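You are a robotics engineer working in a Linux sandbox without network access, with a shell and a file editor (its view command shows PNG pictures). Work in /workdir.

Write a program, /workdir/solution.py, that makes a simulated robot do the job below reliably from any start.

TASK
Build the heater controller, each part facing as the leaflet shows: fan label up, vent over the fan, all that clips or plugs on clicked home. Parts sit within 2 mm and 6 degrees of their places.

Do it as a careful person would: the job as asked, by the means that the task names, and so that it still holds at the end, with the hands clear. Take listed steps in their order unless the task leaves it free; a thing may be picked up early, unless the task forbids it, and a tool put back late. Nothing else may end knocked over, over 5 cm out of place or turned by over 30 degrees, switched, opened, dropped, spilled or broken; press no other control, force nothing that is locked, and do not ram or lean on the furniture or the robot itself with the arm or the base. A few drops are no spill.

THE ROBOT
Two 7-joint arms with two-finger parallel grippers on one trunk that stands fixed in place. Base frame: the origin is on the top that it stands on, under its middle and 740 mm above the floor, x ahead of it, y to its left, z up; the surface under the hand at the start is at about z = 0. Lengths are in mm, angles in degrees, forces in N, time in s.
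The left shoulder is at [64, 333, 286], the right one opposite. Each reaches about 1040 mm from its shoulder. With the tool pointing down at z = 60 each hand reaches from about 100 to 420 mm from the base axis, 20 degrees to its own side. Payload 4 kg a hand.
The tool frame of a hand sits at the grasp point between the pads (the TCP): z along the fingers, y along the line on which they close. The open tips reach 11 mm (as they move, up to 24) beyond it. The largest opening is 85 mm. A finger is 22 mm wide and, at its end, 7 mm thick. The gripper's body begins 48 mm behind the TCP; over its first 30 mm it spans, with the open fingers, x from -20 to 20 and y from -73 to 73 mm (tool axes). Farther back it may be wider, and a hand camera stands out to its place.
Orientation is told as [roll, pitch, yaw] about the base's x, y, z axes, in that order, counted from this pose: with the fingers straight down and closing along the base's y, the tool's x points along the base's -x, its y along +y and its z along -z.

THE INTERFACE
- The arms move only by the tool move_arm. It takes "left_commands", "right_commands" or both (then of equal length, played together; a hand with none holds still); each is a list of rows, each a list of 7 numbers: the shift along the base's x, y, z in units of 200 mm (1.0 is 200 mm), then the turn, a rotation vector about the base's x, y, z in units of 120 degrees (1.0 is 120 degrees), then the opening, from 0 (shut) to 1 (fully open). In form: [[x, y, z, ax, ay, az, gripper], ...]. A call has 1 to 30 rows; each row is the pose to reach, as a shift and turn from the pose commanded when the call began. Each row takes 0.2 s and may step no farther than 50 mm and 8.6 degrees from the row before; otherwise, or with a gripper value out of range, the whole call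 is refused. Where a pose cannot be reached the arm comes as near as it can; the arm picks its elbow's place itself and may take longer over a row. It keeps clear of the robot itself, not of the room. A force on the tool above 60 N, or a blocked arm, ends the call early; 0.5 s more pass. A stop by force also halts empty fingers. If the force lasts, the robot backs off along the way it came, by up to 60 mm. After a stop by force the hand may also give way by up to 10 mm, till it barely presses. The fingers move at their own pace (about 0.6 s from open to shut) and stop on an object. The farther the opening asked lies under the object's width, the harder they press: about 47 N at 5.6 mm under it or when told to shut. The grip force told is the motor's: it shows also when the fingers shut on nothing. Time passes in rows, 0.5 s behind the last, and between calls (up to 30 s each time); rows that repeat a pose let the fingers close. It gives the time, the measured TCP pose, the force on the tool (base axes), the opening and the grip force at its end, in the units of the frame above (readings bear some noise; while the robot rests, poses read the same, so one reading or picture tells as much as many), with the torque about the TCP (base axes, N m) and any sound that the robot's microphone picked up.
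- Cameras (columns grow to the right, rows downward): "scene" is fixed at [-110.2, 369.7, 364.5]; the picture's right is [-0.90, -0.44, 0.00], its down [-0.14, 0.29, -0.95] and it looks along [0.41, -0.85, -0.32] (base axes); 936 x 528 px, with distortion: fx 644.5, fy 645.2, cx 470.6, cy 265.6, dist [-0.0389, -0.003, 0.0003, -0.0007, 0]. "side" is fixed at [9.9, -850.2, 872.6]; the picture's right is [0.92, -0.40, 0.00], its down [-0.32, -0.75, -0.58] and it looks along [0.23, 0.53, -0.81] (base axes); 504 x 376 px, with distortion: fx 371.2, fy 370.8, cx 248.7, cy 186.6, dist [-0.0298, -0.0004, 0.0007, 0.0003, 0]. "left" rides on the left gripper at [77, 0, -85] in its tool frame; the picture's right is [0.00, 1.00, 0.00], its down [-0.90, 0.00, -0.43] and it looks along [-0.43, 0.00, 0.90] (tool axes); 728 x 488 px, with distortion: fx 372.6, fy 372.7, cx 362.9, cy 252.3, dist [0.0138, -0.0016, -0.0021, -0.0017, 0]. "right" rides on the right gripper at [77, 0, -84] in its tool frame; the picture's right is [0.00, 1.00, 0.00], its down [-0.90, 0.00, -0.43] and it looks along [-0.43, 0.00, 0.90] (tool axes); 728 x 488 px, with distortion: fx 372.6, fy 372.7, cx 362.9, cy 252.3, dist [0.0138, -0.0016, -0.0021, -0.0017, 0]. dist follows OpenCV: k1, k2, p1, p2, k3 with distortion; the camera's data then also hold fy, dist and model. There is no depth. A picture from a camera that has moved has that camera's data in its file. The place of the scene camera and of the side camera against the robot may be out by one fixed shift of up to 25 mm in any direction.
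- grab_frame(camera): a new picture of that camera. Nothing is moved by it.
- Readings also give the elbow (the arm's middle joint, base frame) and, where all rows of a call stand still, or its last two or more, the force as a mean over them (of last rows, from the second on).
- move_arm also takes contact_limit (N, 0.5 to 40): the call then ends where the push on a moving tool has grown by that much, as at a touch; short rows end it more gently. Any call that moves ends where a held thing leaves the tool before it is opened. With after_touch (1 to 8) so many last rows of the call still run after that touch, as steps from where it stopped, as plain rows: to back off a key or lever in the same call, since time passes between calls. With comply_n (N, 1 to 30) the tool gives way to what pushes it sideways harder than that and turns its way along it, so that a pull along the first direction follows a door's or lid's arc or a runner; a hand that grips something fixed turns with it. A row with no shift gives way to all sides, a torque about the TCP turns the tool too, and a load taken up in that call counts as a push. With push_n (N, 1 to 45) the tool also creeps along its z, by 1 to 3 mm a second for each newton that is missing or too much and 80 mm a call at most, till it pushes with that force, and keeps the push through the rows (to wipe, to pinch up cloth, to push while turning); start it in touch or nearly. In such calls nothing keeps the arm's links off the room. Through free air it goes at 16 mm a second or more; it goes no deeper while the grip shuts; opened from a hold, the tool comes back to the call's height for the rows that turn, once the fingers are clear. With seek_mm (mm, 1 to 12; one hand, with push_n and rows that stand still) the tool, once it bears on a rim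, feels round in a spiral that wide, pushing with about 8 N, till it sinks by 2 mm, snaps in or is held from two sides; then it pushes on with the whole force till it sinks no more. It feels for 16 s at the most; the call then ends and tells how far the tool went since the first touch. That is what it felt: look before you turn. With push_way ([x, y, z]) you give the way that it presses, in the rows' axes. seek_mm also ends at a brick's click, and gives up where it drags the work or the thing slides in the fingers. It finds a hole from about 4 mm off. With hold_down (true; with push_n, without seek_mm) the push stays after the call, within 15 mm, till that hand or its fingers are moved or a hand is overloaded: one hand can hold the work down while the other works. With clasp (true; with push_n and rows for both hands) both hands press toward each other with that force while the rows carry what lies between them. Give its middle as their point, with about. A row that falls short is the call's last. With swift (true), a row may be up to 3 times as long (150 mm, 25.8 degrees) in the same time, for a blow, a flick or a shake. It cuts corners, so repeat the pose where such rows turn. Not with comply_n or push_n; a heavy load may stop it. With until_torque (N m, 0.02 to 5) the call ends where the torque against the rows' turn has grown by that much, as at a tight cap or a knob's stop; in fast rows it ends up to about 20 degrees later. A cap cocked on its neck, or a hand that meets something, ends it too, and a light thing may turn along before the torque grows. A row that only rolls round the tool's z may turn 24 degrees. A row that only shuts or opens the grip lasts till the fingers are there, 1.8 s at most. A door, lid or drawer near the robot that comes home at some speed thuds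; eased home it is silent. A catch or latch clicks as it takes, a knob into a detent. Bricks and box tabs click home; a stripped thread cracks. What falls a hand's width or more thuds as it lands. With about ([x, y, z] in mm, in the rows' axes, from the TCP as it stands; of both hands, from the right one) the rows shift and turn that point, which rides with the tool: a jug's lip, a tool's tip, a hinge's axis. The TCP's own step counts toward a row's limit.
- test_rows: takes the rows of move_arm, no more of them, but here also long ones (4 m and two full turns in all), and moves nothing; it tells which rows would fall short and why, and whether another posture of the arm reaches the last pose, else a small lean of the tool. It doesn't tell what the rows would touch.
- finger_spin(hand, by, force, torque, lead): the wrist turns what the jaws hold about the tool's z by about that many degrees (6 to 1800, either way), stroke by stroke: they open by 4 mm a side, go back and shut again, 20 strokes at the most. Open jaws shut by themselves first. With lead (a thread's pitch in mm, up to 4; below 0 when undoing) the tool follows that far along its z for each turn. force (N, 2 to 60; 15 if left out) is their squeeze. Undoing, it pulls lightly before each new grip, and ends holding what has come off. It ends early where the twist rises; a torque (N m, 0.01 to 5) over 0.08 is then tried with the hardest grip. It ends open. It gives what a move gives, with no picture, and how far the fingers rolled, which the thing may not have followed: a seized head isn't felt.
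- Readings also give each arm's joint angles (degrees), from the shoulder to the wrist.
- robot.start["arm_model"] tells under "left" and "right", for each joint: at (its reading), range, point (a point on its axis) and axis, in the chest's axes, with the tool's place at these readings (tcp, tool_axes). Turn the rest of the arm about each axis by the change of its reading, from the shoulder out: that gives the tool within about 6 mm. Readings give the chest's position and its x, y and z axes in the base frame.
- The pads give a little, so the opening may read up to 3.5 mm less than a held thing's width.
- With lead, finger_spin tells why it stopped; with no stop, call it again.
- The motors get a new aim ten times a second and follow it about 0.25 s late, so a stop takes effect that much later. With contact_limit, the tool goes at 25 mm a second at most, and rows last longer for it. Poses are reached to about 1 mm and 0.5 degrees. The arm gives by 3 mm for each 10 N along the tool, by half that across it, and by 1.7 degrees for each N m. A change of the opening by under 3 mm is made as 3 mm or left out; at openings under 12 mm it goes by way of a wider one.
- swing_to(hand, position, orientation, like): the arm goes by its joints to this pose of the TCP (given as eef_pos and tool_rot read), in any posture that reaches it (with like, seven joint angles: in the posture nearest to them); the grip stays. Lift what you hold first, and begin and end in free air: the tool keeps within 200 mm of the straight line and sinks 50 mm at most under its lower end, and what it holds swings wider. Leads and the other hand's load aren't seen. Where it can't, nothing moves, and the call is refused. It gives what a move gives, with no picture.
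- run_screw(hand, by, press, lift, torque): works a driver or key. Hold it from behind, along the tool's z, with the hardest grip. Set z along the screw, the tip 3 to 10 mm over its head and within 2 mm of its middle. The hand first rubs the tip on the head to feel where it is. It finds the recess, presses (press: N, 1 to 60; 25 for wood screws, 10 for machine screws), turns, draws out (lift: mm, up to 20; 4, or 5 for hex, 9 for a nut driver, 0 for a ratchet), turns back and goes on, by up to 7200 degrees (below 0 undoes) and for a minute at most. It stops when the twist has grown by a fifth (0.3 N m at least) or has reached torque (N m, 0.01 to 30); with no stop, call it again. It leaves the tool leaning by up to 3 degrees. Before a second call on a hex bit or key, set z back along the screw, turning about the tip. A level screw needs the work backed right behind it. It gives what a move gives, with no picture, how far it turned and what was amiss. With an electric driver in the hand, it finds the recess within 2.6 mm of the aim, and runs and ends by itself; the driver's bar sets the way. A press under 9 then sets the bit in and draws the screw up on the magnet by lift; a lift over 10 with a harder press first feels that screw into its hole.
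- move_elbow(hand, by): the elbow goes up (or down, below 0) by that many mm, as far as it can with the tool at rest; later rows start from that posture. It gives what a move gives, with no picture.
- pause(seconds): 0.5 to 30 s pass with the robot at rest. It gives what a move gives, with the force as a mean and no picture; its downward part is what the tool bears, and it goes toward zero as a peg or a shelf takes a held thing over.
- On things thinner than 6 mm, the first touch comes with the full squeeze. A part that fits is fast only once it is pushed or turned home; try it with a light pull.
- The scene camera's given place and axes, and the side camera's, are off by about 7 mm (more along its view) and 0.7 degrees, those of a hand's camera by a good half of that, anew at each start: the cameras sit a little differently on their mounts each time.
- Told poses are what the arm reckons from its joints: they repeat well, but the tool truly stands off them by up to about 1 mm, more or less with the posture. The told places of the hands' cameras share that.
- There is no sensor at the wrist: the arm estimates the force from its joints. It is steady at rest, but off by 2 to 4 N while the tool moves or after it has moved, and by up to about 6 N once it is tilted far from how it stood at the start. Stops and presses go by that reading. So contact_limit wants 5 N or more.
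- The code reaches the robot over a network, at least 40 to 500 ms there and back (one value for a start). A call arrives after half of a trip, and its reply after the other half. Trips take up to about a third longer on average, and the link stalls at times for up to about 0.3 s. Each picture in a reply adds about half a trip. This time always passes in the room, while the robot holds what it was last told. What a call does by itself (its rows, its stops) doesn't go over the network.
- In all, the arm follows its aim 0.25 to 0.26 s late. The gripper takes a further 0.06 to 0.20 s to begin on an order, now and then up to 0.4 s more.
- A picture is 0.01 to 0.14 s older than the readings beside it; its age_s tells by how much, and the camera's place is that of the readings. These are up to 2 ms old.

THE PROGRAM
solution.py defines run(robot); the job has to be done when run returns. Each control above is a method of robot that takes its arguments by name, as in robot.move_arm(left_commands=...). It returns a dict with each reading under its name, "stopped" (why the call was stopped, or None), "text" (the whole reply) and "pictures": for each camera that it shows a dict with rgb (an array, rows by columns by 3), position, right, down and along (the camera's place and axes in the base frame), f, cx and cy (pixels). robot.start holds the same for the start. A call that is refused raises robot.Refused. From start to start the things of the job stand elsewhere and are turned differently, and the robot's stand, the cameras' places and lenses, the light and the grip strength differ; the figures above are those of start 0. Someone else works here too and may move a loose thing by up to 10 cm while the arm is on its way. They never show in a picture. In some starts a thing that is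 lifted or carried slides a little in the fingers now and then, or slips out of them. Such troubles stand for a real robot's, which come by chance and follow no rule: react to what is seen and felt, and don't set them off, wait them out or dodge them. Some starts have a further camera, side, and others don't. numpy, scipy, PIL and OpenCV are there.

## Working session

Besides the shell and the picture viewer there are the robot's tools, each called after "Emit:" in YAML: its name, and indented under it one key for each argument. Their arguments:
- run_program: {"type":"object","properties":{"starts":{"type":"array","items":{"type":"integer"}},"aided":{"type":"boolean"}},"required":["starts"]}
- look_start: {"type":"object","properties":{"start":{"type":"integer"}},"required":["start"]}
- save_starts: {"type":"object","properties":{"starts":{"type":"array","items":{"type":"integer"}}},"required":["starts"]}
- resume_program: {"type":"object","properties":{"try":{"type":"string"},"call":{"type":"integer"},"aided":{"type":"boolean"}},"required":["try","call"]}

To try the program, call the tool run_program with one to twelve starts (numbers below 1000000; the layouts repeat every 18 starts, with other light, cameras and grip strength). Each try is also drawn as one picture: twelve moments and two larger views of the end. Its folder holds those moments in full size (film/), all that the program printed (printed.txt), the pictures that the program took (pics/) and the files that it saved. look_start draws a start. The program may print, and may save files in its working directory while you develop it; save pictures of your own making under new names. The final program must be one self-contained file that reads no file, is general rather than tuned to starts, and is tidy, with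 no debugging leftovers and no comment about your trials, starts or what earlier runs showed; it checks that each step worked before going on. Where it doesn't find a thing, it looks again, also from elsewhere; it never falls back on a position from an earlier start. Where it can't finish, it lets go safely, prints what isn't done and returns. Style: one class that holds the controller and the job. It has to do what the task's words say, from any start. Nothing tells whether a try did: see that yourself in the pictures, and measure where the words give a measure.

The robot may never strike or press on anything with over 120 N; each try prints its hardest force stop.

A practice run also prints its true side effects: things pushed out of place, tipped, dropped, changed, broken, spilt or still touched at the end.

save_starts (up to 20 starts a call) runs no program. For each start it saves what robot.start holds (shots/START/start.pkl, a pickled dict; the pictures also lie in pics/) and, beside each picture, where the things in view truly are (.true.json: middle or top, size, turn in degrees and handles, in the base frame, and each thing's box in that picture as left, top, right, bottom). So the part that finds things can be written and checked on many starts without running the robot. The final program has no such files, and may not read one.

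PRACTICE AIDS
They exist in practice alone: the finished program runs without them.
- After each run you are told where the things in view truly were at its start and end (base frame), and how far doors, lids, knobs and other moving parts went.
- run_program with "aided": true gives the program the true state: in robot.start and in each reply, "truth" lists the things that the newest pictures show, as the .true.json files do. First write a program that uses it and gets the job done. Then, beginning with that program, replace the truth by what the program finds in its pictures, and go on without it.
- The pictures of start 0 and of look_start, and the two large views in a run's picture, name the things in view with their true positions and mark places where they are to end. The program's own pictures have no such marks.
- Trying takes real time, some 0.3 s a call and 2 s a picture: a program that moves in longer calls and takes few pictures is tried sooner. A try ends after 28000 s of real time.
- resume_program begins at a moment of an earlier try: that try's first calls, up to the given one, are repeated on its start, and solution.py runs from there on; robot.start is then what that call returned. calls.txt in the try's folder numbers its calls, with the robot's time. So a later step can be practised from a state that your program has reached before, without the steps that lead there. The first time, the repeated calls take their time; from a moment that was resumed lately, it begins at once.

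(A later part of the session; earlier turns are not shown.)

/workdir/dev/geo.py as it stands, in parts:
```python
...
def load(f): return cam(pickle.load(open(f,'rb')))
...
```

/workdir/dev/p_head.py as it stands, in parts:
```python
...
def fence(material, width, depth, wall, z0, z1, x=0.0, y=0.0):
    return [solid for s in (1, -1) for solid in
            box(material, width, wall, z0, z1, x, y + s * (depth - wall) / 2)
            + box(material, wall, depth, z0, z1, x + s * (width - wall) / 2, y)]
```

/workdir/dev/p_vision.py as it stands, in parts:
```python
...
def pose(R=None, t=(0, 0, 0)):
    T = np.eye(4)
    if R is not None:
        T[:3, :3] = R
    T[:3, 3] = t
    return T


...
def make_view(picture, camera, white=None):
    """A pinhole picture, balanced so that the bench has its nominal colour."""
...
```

```bash
cd /workdir && cat dev/xlib.py dev/e5.py dev/shapefit.py dev/mont.py
```

```text
import numpy as np, pickle, cv2
from scipy.spatial.transform import Rotation as Rot
R0=np.diag([-1.,1.,-1.])
def rpy(r): return Rot.from_euler('xyz',r,degrees=True).as_matrix()@R0
def Rz(a): return Rot.from_euler('z',a,degrees=True).as_matrix()
class X:
    def __init__(s,robot):
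        s.r=robot; s.last=robot.start; s.cmd={}; s.g={}; s.n=0; s.log=[]
        for h in('left','right'):
            s.sync(h); s.g[h]=min(85,s.last[h+'_finger_gap'])
    def sync(s,h): s.cmd[h]=(np.array(s.last[h+'_eef_pos'],float),rpy(s.last[h+'_tool_rot']))
    def rep(s,h,tag=''):
        l=s.last
        print(tag,'t',l['t'],l[h+'_eef_pos'],l[h+'_tool_rot'],'F',l[h+'_force'],'T',l[h+'_torque'],'gap',l[h+'_finger_gap'],l[h+'_grasp_force'],'q',l[h+'_joint angles'],'STOP' if l['stopped'] else '',l['stopped'] or '',l.get('sound',''))
    def go(s,h,p=None,R=None,g=None,step=40,hold=0,tag='',**kw):
        p0,Ra=s.cmd[h]
        p=p0 if p is None else np.array(p,float); R=Ra if R is None else (rpy(R) if np.shape(R)==(3,) else R)
        if g is not None: s.g[h]=g
        rv=Rot.from_matrix(R@Ra.T).as_rotvec(degrees=True)
        n=int(max(1,np.ceil(np.linalg.norm(p-p0)/step),np.ceil(np.linalg.norm(rv)/8.3)))
        rows=[list((p-p0)*k/n/200)+list(rv*k/n/120)+[s.g[h]/85] for k in range(1,n+1)]
        rows+= [rows[-1]]*hold
        s.last=s.r.move_arm(**{h+'_commands':[[float(v) for v in r] for r in rows]},**kw)
        s.cmd[h]=(p,R)
        if s.last['stopped']: s.sync(h)
        s.rep(h,tag)
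        return s.last
    def snap(s,cam,name):
        r=s.r.grab_frame(camera=cam); p=r['pictures'][cam]
        d=dict(p); d['reading']={k:v for k,v in s.last.items() if k not in('pictures','arm_model','text')}; d['truth']=r.get('truth')
        pickle.dump(d,open(name+'.pkl','wb')); cv2.imwrite(name+'.png',p['rgb'][...,::-1])
        return p
def run(robot):
    x=X(robot)
    for h,sy,sg in(('left',330,-1),('right',-330,1)):
        p=np.array(x.last[h+'_eef_pos']); d=p[:2]-[60,sy]; r=np.linalg.norm(d); az=np.degrees(np.arctan2(d[1],d[0]))
        q=np.r_[[60,sy]+d*min(1,430/r),370]
        x.go(h,q)
    for h,sy,sg in(('left',330,-1),('right',-330,1)):
        p=np.array(x.last[h+'_eef_pos']); d=p[:2]-[60,sy]; az=np.degrees(np.arctan2(d[1],d[0]))
        psi=[45,135,225,315]
        if sg*x.last[h+'_joint angles'][6]>0: psi=psi[::-1]
        for k,a in enumerate(psi):
            x.go(h,None,[0,0,az+a],hold=1); x.snap(h,f'sv_{h}{k}')
    print('\n'*60)
import sys,glob,pickle
exec(open('dev/p_head.py').read()+open('dev/p_vision.py').read())
X0=np.array([-1.82,-2.89,3.75,-0.14,0.04,0.29])
def toolT(rd,h): return pose(Rotation.from_euler('xyz',rd[h+'_tool_rot'],degrees=True).as_matrix()@np.diag([-1.,1,-1]),rd[h+'_eef_pos'])
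def lview(f,x=X0,h='right'):
    p=pickle.load(open(f,'rb'))
    T=pose(np.array([p['right'],p['down'],p['along']]).T,p['position'])
    v=make_view(p,T@twist(x)); v.told=T; v.name=f
    g=p['reading'][h+'_finger_gap']
    v.tool=toolT(p['reading'],h)
    v.blind=[(np.array(sum([box('unknown',27,30,-60,15,0,s*(g/2+12)) for s in (1,-1)],[])),v.tool)]
    return v
def draw(v,solids,T,others=(),s=3,pad=15,size=None):
    e=predict_edges(v,solids,T,others); at=project(v,apply(T,e.points))
    c=project(v,apply(T,corners(solids))); lo=np.maximum(c.min(0)-pad,0).astype(int); hi=np.minimum(c.max(0)+pad,v.size).astype(int)
    if size: s=size/max(hi-lo)
    im=cv2.resize(np.clip(v.rgb[lo[1]:hi[1],lo[0]:hi[0]],0,255).astype(np.uint8),None,fx=s,fy=s,interpolation=cv2.INTER_CUBIC)
    if len(at):
        match_edges(e,T,2.5); er=edge_error(e,T)
        for p,w,r in zip(at,e.weight,er):
            q=(p-lo+.5)*s-.5; cv2.circle(im,(int(q[0]*16),int(q[1]*16)),18,(0,255,255) if w>.5 and abs(r)<.7 else (255,0,255),-1,cv2.LINE_AA,4)
    return im
def tile(ims,cols,out='/tmp/a.png'):
    h=max(i.shape[0] for i in ims);w=max(i.shape[1] for i in ims)
    W=np.zeros((h*((len(ims)+cols-1)//cols),w*cols,3),np.uint8)
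    for k,i in enumerate(ims): W[k//cols*h:k//cols*h+i.shape[0],k%cols*w:k%cols*w+i.shape[1]]=i
    cv2.imwrite(out,W[...,::-1])
def shapefit(views,fn,par,T,reaches=(6,4,3,2,2),others=(),fixed=(),pre=True,pervw=False):
    par=dict(par); names=[k for k in par if k not in fixed]
    mk=lambda p: np.array(fn(SimpleNamespace(**p)),float)
    if pre: T,_=refine(views,mk(par),T,others,reaches=(14,10,6))
    for reach in reaches:
        S=mk(par); sets=[e for e in (predict_edges(v,S,T,others) for v in views) if len(e.points)>3]
        for e in sets: match_edges(e,T,reach)
        w=np.concatenate([e.weight for e in sets])
        mv=lambda x: shift(*T[:3,3])@twist(x[:3]@ON_BENCH)@pose(T[:3,:3])
        def errors(x):
            p=dict(par)
            for k,n in enumerate(names): p[n]+=x[3+k]
            S=mk(p); o=[]
            for e in sets:
                e.points=S[e.index,:3]+e.unit*S[e.index,3:6]; o.append(edge_error(e,mv(x)))
            return np.concatenate(o)
        x,er=robust_solve(errors,3+len(names),w,np.geomspace(.6*reach,.25*reach,4),1.0)
        T=mv(x)
        for k,n in enumerate(names): par[n]+=x[3+k]
    print({k:round(float(v),1) for k,v in par.items()},T[:3,3].round(2),round(heading(T[:3,0]),2),'q',round(np.mean(w*np.exp(-.5*(er/.9)**2)),2),len(w))
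    return mk(par),T
def at(x,y,yaw,z=0): return shift(x,y,z)@turn('z',yaw)
import sys
from PIL import Image
def mont(files,out,cols=3,crop=None,scale=1):
    ims=[Image.open(f).convert('RGB') for f in files]
    if crop: ims=[i.crop(crop) for i in ims]
    if scale!=1: ims=[i.resize((int(i.width*scale),int(i.height*scale)),Image.LANCZOS) for i in ims]
    w=max(i.width for i in ims);h=max(i.height for i in ims)
    W=Image.new('RGB',(w*cols,h*((len(ims)+cols-1)//cols)))
    for k,i in enumerate(ims): W.paste(i,((k%cols)*w,(k//cols)*h))
    W.save(out)
if __name__=='__main__':
    import argparse
    a=argparse.ArgumentParser();a.add_argument('f',nargs='+');a.add_argument('-c',type=int,default=3);a.add_argument('-s',type=float,default=1);a.add_argument('-r');a.add_argument('-o',default='/tmp/a.png')
    a=a.parse_args(); mont(a.f,a.o,a.c,tuple(map(int,a.r.split(','))) if a.r else None,a.s)
```

```bash
cd /workdir && python3 dev/mont.py runs/006_start0/sv_left{0,1,2,3}.png runs/006_start0/sv_right{0,1,2,3}.png -c 3 -s 0.9 && cat shots/0/pics/000_scene.true.json | head -c 1500; ls shots/0/pics runs/006_start0
```

```text
{"time_s": 0.0, "things": [{"name": "controller base", "centre": [325.0, -390.0, 13.0], "size": [187.0, 119.0, 25.0], "yaw": -90.0, "tilt": 0, "foot_top_z": [0.0, 25.0], "box": [349, 270, 487, 333]}, {"name": "controller board", "centre": [357.0, -176.0, 17.0], "size": [104.0, 56.0, 9.0], "yaw": -94.0, "tilt": 0, "foot_top_z": [13.0, 22.0], "box": [256, 327, 353, 373]}, {"name": "cooling fan", "centre": [287.0, -604.0, 10.0], "size": [40.0, 40.0, 20.0], "yaw": 165.0, "tilt": 0, "foot_top_z": [0.0, 20.0], "box": [488, 247, 521, 268]}, {"name": "power module", "centre": [398.0, -587.0, 11.0], "size": [20.0, 34.0, 21.0], "yaw": 98.0, "tilt": 0, "foot_top_z":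 [0.0, 21.0], "box": [431, 243, 453, 259]}, {"name": "humidity sensor", "centre": [200.0, -419.0, 12.0], "size": [13.0, 24.0, 24.0], "yaw": 145.0, "tilt": 0, "foot_top_z": [0.0, 24.0], "box": [501, 291, 520, 312]}, {"name": "board spacer", "centre": [180.0, -357.0, 5.0], "size": [12.0, 12.0, 10.0], "yaw": -125.0, "tilt": 0, "foot_top_z": [0.0, 10.0], "box": [502, 320, 511, 331]}, {"name": "board spacer", "centre": [241.0, -295.0, 5.0], "size": [12.0, 12.0, 10.0], "yaw": 35.0, "tilt": 0, "foot_top_z": [0.0, 10.0], "box": [437, 330, 447, 341]}, {"name": "board spacer", "centre": [442.0, -153.0, 5.0], "size": [12.0, 12.0, 10.0], "yaw": 76.0, "tilt": 0, "foot_top_z": [0.0, 10.0], "box": [233, 343, 244, 355]}, {"name": "board spacer", "centre": [237.0, -369.0, 5.0], "size": [12.0, 12.0, 10.0], "yaw": -38.0, "tilt": 0, "foot_top_z"runs/006_start0:
calls.txt
film
film.png
pics
printed.txt
solution.py
sv_left0.pkl
sv_left0.png
sv_left1.pkl
sv_left1.png
sv_left2.pkl
sv_left2.png
sv_left3.pkl
sv_left3.png
sv_right0.pkl
sv_right0.png
sv_right1.pkl
sv_right1.png
sv_right2.pkl
sv_right2.png
sv_right3.pkl
sv_right3.png

shots/0/pics:
000_left.json
000_left.png
000_left.true.json
000_right.json
000_right.png
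000_right.true.json
000_scene.json
000_scene.png
000_scene.true.json
000_side.json
000_side.png
000_side.true.json
```

View /tmp/a.png

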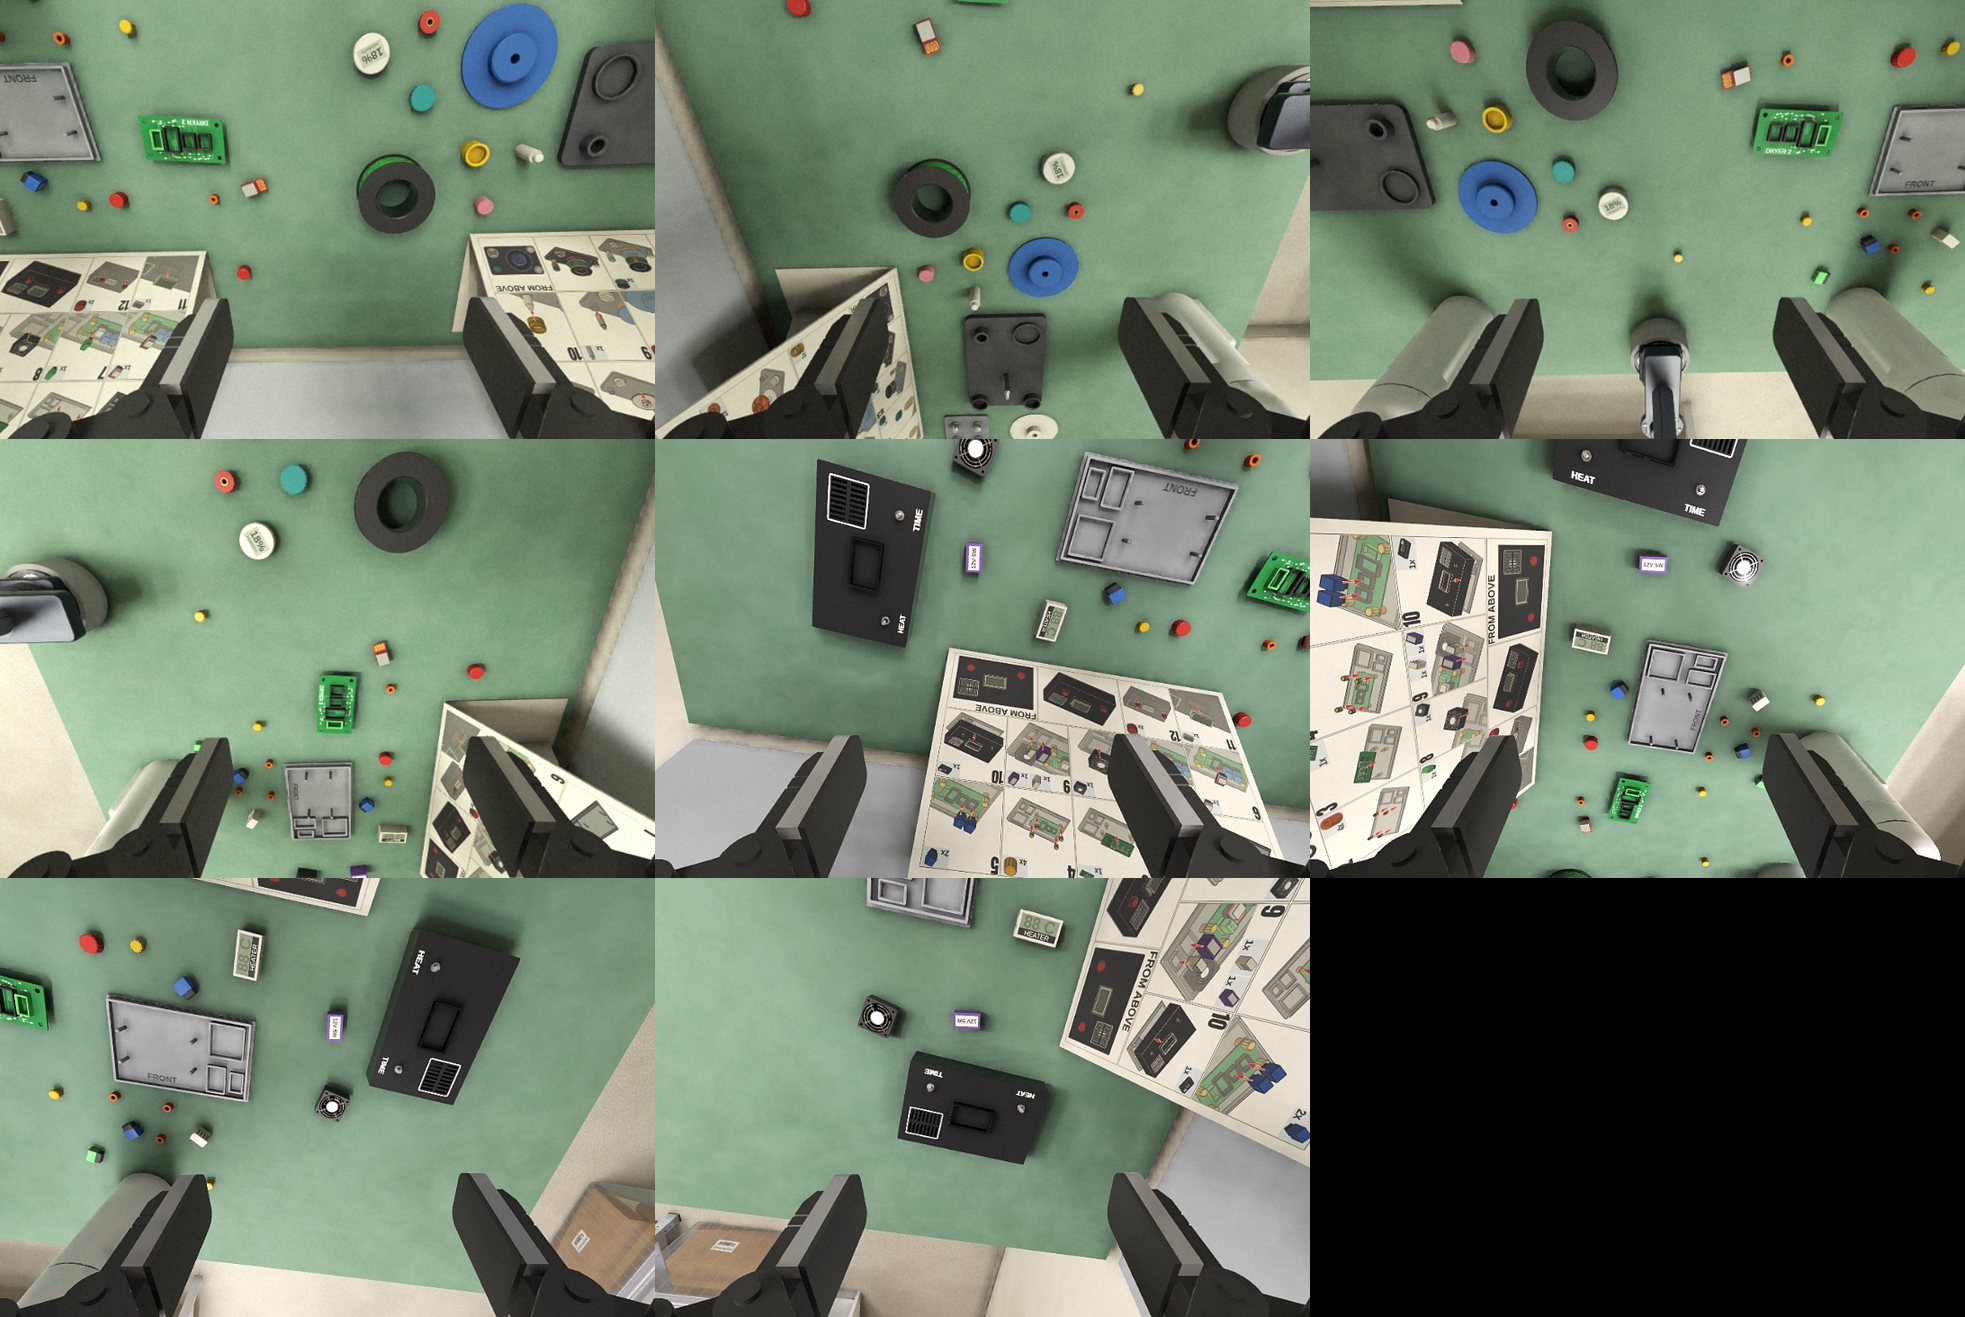

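```bash
cd /workdir && cat dev/fit1.py dev/fit2.py; python3 dev/mont.py runs/006_start2/sv_left{0,1,2,3}.png runs/006_start2/sv_right{0,1,2,3}.png shots/2/pics/000_scene.png -c 3 -s 0.7
```

```text
exec(open('dev/shapefit.py').read())
import time
def base(p):
    return (box('grey',p.W,p.D,0,p.fl)+fence('grey',p.rw,p.rd,p.rt,p.fl,p.rz)+fence('grey',p.fw,p.fw,p.t,p.fl,p.pz,p.fx,p.fy)
      +fence('grey',p.pw,p.pd,p.t,p.fl,p.pz,p.px,p.py)+fence('grey',p.sw,p.sd,p.t,p.fl,p.pz,p.sx,p.sy)
      +sum([rod('grey',p.pin,p.fl,p.pinz,x,y) for x in (p.x0,p.x1) for y in (p.y0,p.y1)],[]))
V=[lview(f) for f in sorted(glob.glob('runs/003_start0/base*.pkl'))]
t=time.time()
S,T=shapefit(V,base,dict(W=187,D=119,fl=3,rw=181,rd=113,rt=2.5,rz=11,fw=46,t=2.2,pz=10,fx=61,fy=26,pw=26,pd=40,px=49,py=-30,sw=19,sd=30,sx=77,sy=-30,pin=4.4,pinz=24.5,x0=-72,x1=19.5,y0=-21.5,y1=21.5),at(325,-390,-90))
print(time.time()-t)
for v in V:
    T1,q=refine([v],S,T,reaches=(3,2)); print((T1[:2,3]-T[:2,3]).round(2),round(heading(T1[:3,0]),2),round(q,2))
ims=[draw(V[3],S,T,size=900)]
def board(p):
    return (box('laminate',p.W,p.D,13,p.top)+fence('black',p.rw,p.rd,p.t,p.top,p.z,p.x0,p.y)+fence('black',p.rw,p.rd,p.t,p.top,p.z,p.x1,p.y)+fence('black',p.aw,p.ad,p.t,p.top,p.z,p.x2,p.y)+fence('lime',p.bw,p.bd,p.t,p.top,p.z,p.x3,p.y)
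      +sum([rod('hole',p.hd,p.top,p.top+.05,x*p.hx,y*p.hy) for x in (1,-1) for y in (1,-1)],[]))
V=[lview(f) for f in sorted(glob.glob('runs/003_start0/board*.pkl'))]
S,T=shapefit(V,board,dict(W=104,D=56,top=15,rw=17.5,rd=21,t=2.2,z=22,x0=-27,x1=-7,x2=14,x3=33,y=0.5,aw=19.5,ad=33,bw=14,bd=25,hd=5.6,hx=45.5,hy=21.3),at(357,-176,-94))
ims.append(draw(V[1],S,T,size=700))
tile(ims,2)
exec(open('dev/shapefit.py').read())
D='runs/004_start0/'
def L(*pats): return [lview(f) for p in pats for f in sorted(glob.glob(p if '/' in p else D+p))]
ims=[]
def hood(p):
    return (box('black',p.W,p.D,0,p.H)+fence('black',p.fw,p.fd,p.t,p.H,p.fz,p.fx,p.fy)+fence('white',p.vw,p.vw,p.vt,p.H,p.H+.1,p.vx,p.vy)
      +sum([rod('metal',p.cd,p.H,p.cz,x,p.sy)+rod('metal',p.sd,p.cz,p.sz,x,p.sy) for x in (p.x0,p.x1)],[]))
V=L('hood*.pkl')
S,T=shapefit(V,hood,dict(W=186,D=118,H=43,fw=52,fd=31,t=2.5,fz=51,fx=0,fy=0,vw=44,vt=1.5,vx=59,vy=26,cd=10,cz=45,sd=6,sz=53,x0=-62,x1=62,sy=-28),at(426.5,-711,176.2),reaches=(10,8,6,4,3,2,2))
ims.append(draw(V[6],S,T,size=600));ims.append(draw(V[1],S,T,size=600))
def disp(p):
    return box('white',p.W,p.D,0,p.H)+box('lcd',p.lw,p.ld,p.H,p.H+.1,0,p.ly)+box('black',p.lw,p.bd,p.H,p.H+.12,0,p.by)
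V=L('disp*.pkl')
S,T=shapefit(V,disp,dict(W=46,D=25,H=16,lw=40,ld=19,ly=0,bd=7,by=-6),at(459,-470,180),reaches=(8,6,4,3,2,2))
ims.append(draw(V[1],S,T,size=300))
def fan(p): return box('black',p.W,p.W,0,p.H)+rod('white',p.d,p.H,p.H+.1)
V=L('fan*.pkl'); S,T=shapefit(V,fan,dict(W=40,H=20,d=15),at(287,-605,165)); ims.append(draw(V[1],S,T,size=300))
def power(p): return box('purple',p.W,p.D,0,p.H)+box('white',p.w,p.d,p.H,p.H+.1)
V=L('disp*.pkl','hood[23].pkl'); S,T=shapefit(V,power,dict(W=20,D=34,H=21,w=14,d=28),at(398,-588,98)); ims.append(draw(V[5],S,T,size=300))
def relay(p): return box('blue',16+p.a,p.D,p.f,p.H)+box('black',p.w,p.d,0,p.f)
V=L('relay*.pkl')
for sg in (1,-1):
    S,T=shapefit(V,relay,dict(a=0,D=19,f=6,H=22,w=12,d=16),at(410,-397,-135,8)@turn('y',90*sg)@shift(z=-11),fixed=('H',))
    ims.append(draw(V[0],S,T,size=300))
def radio(p): return box('black',p.w,p.d,0,p.f)+box('red',p.W,p.D,p.f,p.b)+box('metal',p.cw,p.cd,p.b,p.H,0,p.cy)+box('copper',14,9,p.b,p.b+.1,0,11)
V=L('radio*.pkl'); S,T=shapefit(V,radio,dict(w=14,d=28,f=7,W=18,D=34,b=9,cw=15,cd=17,H=17,cy=-5),at(425.5,-94,17)); ims.append(draw(V[0],S,T,size=300))
def cyl(m): return lambda p: rod(m,p.d,0,p.H)
V=L('relay*.pkl'); S,T=shapefit(V,cyl('yellow'),dict(d=13,H=12),at(448,-341,0)); ims.append(draw(V[0],S,T,size=300))
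V=L('relay*.pkl','runs/003_start0/board*.pkl'); S,T=shapefit(V,cyl('red'),dict(d=21,H=14),at(446,-282,0)); ims.append(draw(V[1],S,T,size=300))
V=L('radio*.pkl'); S,T=shapefit(V,lambda p: rod('orange',p.d,0,p.H)+rod('hole',p.h,p.H,p.H+.1),dict(d=12,H=10,h=6),at(442,-154,0)); ims.append(draw(V[1],S,T,size=300))
V=L('runs/003_start0/base[2378].pkl'); S,T=shapefit(V,lambda p: box('white',p.W,p.D,0,p.H)+box('black',.1,p.gd,p.g0,p.g1,p.W/2),dict(W=13,D=24,H=24,gd=17,g0=8,g1=20),at(200,-420,145-180),fixed=('gd','g0','g1')); ims.append(draw(V[3],S,T,size=300))
a=ims[:2];tile(a,2,'/tmp/b.png');tile(ims[2:],5)
cv2.imwrite('/tmp/a.png',np.vstack([cv2.copyMakeBorder(i,0,0,0,1520-i.shape[1],0) for i in (cv2.imread('/tmp/b.png'),cv2.imread('/tmp/a.png'))]))
```

View /tmp/a.png

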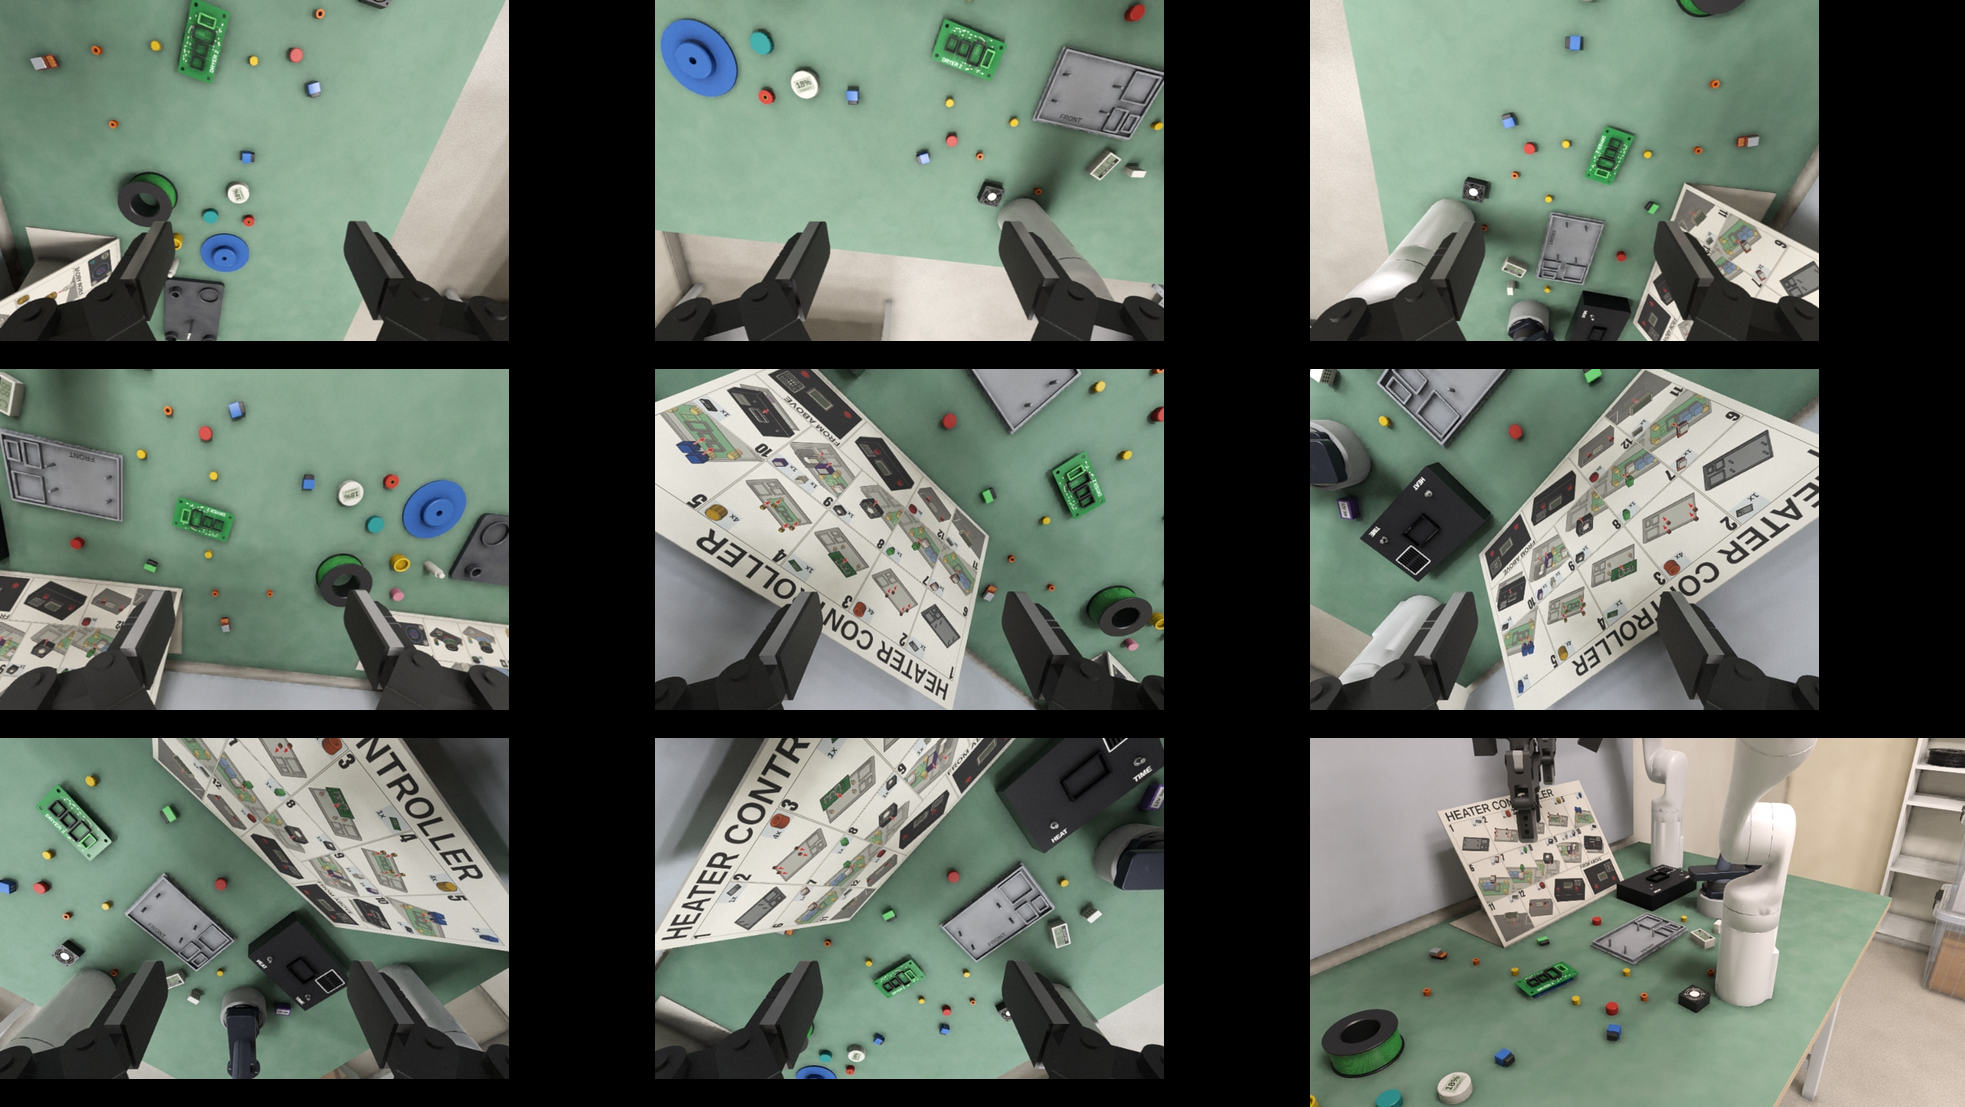

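```bash
cd /workdir && cat > dev/p_parts.py <<'EOF'


def kind(solids, turns, grips, seats, marks):
    """A part: its shape, how many turns about its z look alike (0: round), where the fingers may
    take it (closing axis, width, height of the pinch, offset), its places in the base's frame, and
    the materials by which it shows in a picture."""
    return SimpleNamespace(solids=np.array(solids, float), turns=turns, grips=grips, seats=seats,
                           marks=[MATERIAL[name] for name in marks.split()])


PINS = [(x, y) for x in (-73, 17) for y in (21, -21)]
SHAFTS = [(-62, -30), (62, -30)]
KINDS = {
    'base': kind(
        box('grey', 187, 119, 0, 5) + fence('grey', 180.3, 112.1, 3.2, 5, 12)
        + fence('grey', 47, 47, 3.2, 5, 11.3, 59, 26) + fence('grey', 26.9, 40.9, 3.2, 5, 11.3, 47, -30)
        + fence('grey', 20, 30.7, 3.2, 5, 11.3, 75, -30)
        + [solid for x, y in PINS for solid in rod('grey', 4.9, 5, 24, x, y)],
        1, [], [], 'grey'),
    'spacer': kind(
        rod('orange', 12, 0, 10) + rod('hole', 5.3, -0.05, 10.05),
        0, [], [(x, y, 5) for x, y in PINS], 'orange'),
    'board': kind(
        box('laminate', 104, 56, 0, 2)
        + fence('black', 17.2, 21.1, 2.4, 2, 8.7, -29) + fence('black', 17.2, 21.1, 2.4, 2, 8.7, -9)
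        + fence('black', 19.3, 33.1, 2.4, 2, 8.7, 12) + fence('lime', 14.2, 25.2, 2.4, 2, 8.7, 30.6)
        + [solid for x, y in PINS for solid in rod('hole', 5.7, -0.05, 2.05, x + 28, y)],
        1, [], [(-28, 0, 15)], 'laminate'),
    'clip': kind(
        rod('yellow', 13, 0, 11.5) + rod('hole', 5, -0.05, 0),
        0, [], [(x, y, 17) for x, y in PINS], 'yellow'),
    'relay': kind(
        box('black', 12, 16, 0, 7) + box('blue', 16, 19, 7, 22),
        2, [], [(-57, 0, 17), (-37, 0, 17)], 'blue'),
    'radio': kind(
        box('black', 14, 28, 0, 7.5) + box('red', 18, 34, 7.5, 9.1) + box('metal', 16, 18, 9.1, 17, 0, -5)
        + box('copper', 14, 9, 9.1, 9.2, 0, 11),
        1, [], [(-16, 0, 17)], 'red copper'),
    'plug': kind(
        box('black', 9, 20, 0, 7) + box('lime', 12, 22, 7, 20),
        2, [], [(2.6, 0, 17)], 'lime'),
    'fan': kind(
        box('black', 40, 40, 0, 20) + rod('white', 15.6, 20, 20.1),
        4, [], [(59, 26, 5)], 'black'),
    'sensor': kind(
        box('white', 13, 24, 0, 24),
        2, [], [(75, -30, 5)], 'white'),
    'power': kind(
        box('purple', 20, 34, 0, 21) + box('white', 13, 28, 21, 21.1),
        2, [], [(47, -30, 5)], 'purple'),
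    'hood': kind(
        box('black', 187, 119, 0, 42) + fence('black', 56.4, 34.5, 3, 42, 50)
        + fence('white', 46.3, 42.3, 1.7, 42, 42.1, 61, 26)
        + [solid for x, y in SHAFTS for solid in rod('metal', 10, 42, 44, x, y) + rod('metal', 5.7, 44, 52, x, y)],
        1, [], [(0, 0, 5)], 'black'),
    'display': kind(
        box('white', 50, 28, 0, 19) + box('lcd', 44, 22, 19, 19.1) + box('black', 44, 8, 19, 19.12, 0, -7),
        1, [], [(0, 0, 47)], 'white'),
    'knob': kind(
        rod('red', 20, 0, 14) + rod('hole', 6, -0.05, 0),
        0, [], [(x, y, 49) for x, y in SHAFTS], 'red'),
}
EOF
cat > dev/off.py <<'EOF'
import sys,glob,pickle,json,time
exec(''.join(open('dev/p_%s.py'%n).read() for n in ('head','parts','vision')))
NAMES={'controller base':'base','controller board':'board','cooling fan':'fan','power module':'power','humidity sensor':'sensor','board spacer':'spacer'}
def truth(l):
    out=[]
    for f in glob.glob(f'shots/{l%18}/pics/*.true.json'):
        for t in json.load(open(f))['things']:
            if not any(t['name']==o['name'] and np.allclose(t['centre'],o['centre'],atol=2) for o in out): out.append(t)
    return out
if __name__=='__main__':
    import collections
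    print(collections.Counter(t['name'] for l in range(18) for t in truth(l)))
    for l in range(18):
        s=pickle.load(open(f'shots/{l}/start.pkl','rb'))
        print(l,s['left_eef_pos'],s['left_tool_rot'][2],s['right_eef_pos'],s['right_tool_rot'][2],list(s['pictures']),[np.round(s['pictures'][c]['position']).tolist() for c in ('scene','side') if c in s['pictures']])
EOF
python3 dev/off.py
```

```text
Counter({'board clip': 72, 'board spacer': 71, 'relay': 36, 'controller base': 18, 'controller board': 18, 'cooling fan': 18, 'power module': 18, 'humidity sensor': 18, 'radio module': 18, 'terminal plug': 1})
0 [453.2, -79.1, 305.8] 0.0 [472.6, -613.8, 261.0] 0.0 ['scene', 'right', 'left', 'side'] [[-110.0, 370.0, 364.0], [10.0, -850.0, 873.0]]
1 [452.0, -84.7, 245.9] 0.0 [490.5, -570.6, 236.3] 0.0 ['scene', 'right', 'left', 'side'] [[58.0, -1212.0, 646.0], [-211.0, 376.0, 1058.0]]
2 [390.1, 378.9, 328.9] 0.0 [375.4, -27.3, 322.1] -0.1 ['scene', 'right', 'left', 'side'] [[342.0, 978.0, 500.0], [-334.0, 20.0, 839.0]]
3 [438.0, 400.7, 269.3] 0.1 [375.0, -33.1, 292.3] 0.0 ['scene', 'right', 'left', 'side'] [[-256.0, -390.0, 696.0], [224.0, 836.0, 597.0]]
4 [539.7, -66.7, 309.3] 0.1 [425.7, -650.7, 242.9] 0.0 ['scene', 'right', 'left', 'side'] [[-350.0, 388.0, 403.0], [-76.0, -952.0, 783.0]]
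5 [541.2, -47.3, 299.4] -0.1 [439.9, -610.2, 297.3] 0.0 ['scene', 'right', 'left', 'side'] [[-305.0, -1189.0, 1171.0], [315.0, -1145.0, 878.0]]
6 [372.5, -55.7, 249.2] 0.0 [206.0, -781.3, 289.3] -0.1 ['scene', 'right', 'left', 'side'] [[457.0, -595.0, 1019.0], [-424.0, -1226.0, 841.0]]
7 [452.8, 300.9, 242.8] 0.0 [443.0, -123.5, 339.6] -0.1 ['scene', 'right', 'left', 'side'] [[224.0, 905.0, 411.0], [-130.0, -489.0, 836.0]]
8 [470.0, 516.9, 264.7] 0.0 [371.7, 61.9, 307.2] -0.1 ['scene', 'right', 'left', 'side'] [[231.0, 1043.0, 360.0], [-373.0, -46.0, 644.0]]
9 [536.6, -87.2, 318.1] 0.0 [210.8, -780.9, 243.6] 0.1 ['scene', 'right', 'left', 'side'] [[-90.0, 339.0, 436.0], [530.0, -878.0, 861.0]]
10 [375.8, -24.4, 240.2] 0.0 [463.3, -541.6, 317.9] 0.0 ['scene', 'right', 'left', 'side'] [[346.0, 472.0, 361.0], [-57.0, -909.0, 836.0]]
11 [374.9, -13.2, 249.2] 0.0 [426.4, -619.7, 261.5] 0.0 ['scene', 'right', 'left', 'side'] [[374.0, -190.0, 1007.0], [44.0, -881.0, 873.0]]
12 [424.5, 556.1, 321.0] 0.0 [375.4, 24.7, 334.6] 0.0 ['scene', 'right', 'left', 'side'] [[497.0, -662.0, 772.0], [-80.0, 207.0, 1118.0]]
13 [376.6, -11.8, 259.1] 0.0 [435.6, -614.4, 275.7] -0.1 ['scene', 'right', 'left', 'side'] [[-235.0, -1195.0, 954.0], [-9.0, 208.0, 781.0]]
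14 [452.0, -81.4, 303.8] 0.0 [414.2, -628.4, 272.0] 0.0 ['scene', 'right', 'left', 'side'] [[-390.0, 329.0, 927.0], [-215.0, -1326.0, 927.0]]
15 [373.6, -45.5, 238.3] 0.0 [408.3, -475.7, 285.9] 0.0 ['scene', 'right', 'left', 'side'] [[132.0, -1133.0, 693.0], [-443.0, -1546.0, 1141.0]]
16 [459.3, 291.6, 250.1] 0.1 [373.7, -45.3, 305.6] 0.0 ['scene', 'right', 'left', 'side'] [[-140.0, 423.0, 878.0], [-99.0, 69.0, 1373.0]]
17 [397.7, 615.8, 291.0] 0.0 [370.7, 65.7, 283.6] 0.0 ['scene', 'right', 'left', 'side'] [[639.0, 952.0, 465.0], [-415.0, -108.0, 594.0]]
```

```bash
cd /workdir && cat >> dev/off.py <<'EOF'
STARTS=[0,1,2,3,4,6,8,10,12,14]
def toolT(rd,h): return pose(Rotation.from_euler('xyz',rd[h+'_tool_rot'],degrees=True).as_matrix()@np.diag([-1.,1,-1]),rd[h+'_eef_pos'])
def told(p): return pose(np.array([p['right'],p['down'],p['along']]).T,p['position'])
def tile(ims,cols,out='/tmp/a.png'):
    ims=[np.dstack([i]*3) if i.ndim==2 else i for i in ims]
    h=max(i.shape[0] for i in ims);w=max(i.shape[1] for i in ims)
    W=np.zeros((h*((len(ims)+cols-1)//cols),w*cols,3),np.uint8)
    for k,i in enumerate(ims): W[k//cols*h:k//cols*h+i.shape[0],k%cols*w:k%cols*w+i.shape[1]]=np.clip(i,0,255)
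    cv2.imwrite(out,W[...,::-1])
def raw(n):
    s=pickle.load(open(f'shots/{n}/start.pkl','rb')); out=[]
    for h in('left','right'):
        for f in sorted(glob.glob(f'runs/006_start{n}/sv_{h}?.pkl')):
            p=pickle.load(open(f,'rb')); out.append((h,p,p['reading']))
    for c,p in s['pictures'].items(): out.append((c,p,s))
    return out
EOF
sed -i "s/^if __name__=='__main__':/if 0:/" dev/off.py
cat > /tmp/t1.py <<'EOF'
exec(open('dev/off.py').read())
ims=[]
for n,k in((0,0),(0,4),(2,1),(2,6),(8,3),(10,5),(12,2),(14,7),(6,5)):
    c,p,rd=raw(n)[k]; v=make_view(p,told(p))
    r,g,b=np.moveaxis(v.rgb+1,2,0)
    a=np.log(r/g)-np.log(.8); bb=np.log(b/g)-np.log(125/150)
    im=np.dstack([128+a*600,128+0*a,128+bb*600])
    ims+=[cv2.resize(v.rgb,None,fx=.45,fy=.45,interpolation=cv2.INTER_AREA),cv2.resize(im,None,fx=.45,fy=.45,interpolation=cv2.INTER_AREA)]
    m=(abs(a)<.15)&(abs(bb)<.15); print(n,k,v.white.round(2),np.percentile(a[m],[1,10,90,99]).round(3),np.percentile(bb[m],[1,10,90,99]).round(3),np.percentile(g[m],[1,10,90,99]).round())
tile(ims,6)
EOF
python3 /tmp/t1.py
```

```text
0 0 [0.99 0.99 1.04] [-0.049 -0.025  0.028  0.108] [-0.068 -0.03   0.02   0.047] [ 54. 112. 168. 174.]
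0 4 [1.   1.01 1.02] [-0.036 -0.017  0.028  0.114] [-0.057 -0.009  0.028  0.063] [ 66. 117. 168. 177.]
2 1 [0.83 0.86 0.82] [-0.049 -0.025  0.024  0.111] [-0.071 -0.031  0.01   0.043] [ 56. 108. 162. 167.]
2 6 [1.08 1.07 1.04] [-0.077 -0.025  0.045  0.137] [-0.099 -0.026  0.037  0.086] [ 29.  77. 185. 197.]
8 3 [0.93 0.93 0.83] [-0.085 -0.051  0.029  0.144] [-0.049 -0.028  0.017  0.1  ] [ 26.  96. 160. 165.]
10 5 [1.12 1.18 1.19] [-0.044 -0.02   0.032  0.119] [-0.09  -0.015  0.028  0.05 ] [ 46. 105. 175. 189.]
12 2 [1.21 1.15 1.06] [-0.058 -0.026  0.032  0.137] [-0.07  -0.019  0.021  0.103] [ 41. 111. 170. 176.]
14 7 [1.19 1.18 1.15] [-0.054 -0.03   0.031  0.122] [-0.045 -0.009  0.033  0.068] [ 48. 112. 173. 180.]
6 5 [0.9  0.9  0.92] [-0.059 -0.031  0.038  0.135] [-0.065 -0.028  0.033  0.066] [ 38.  94. 179. 190.]
```

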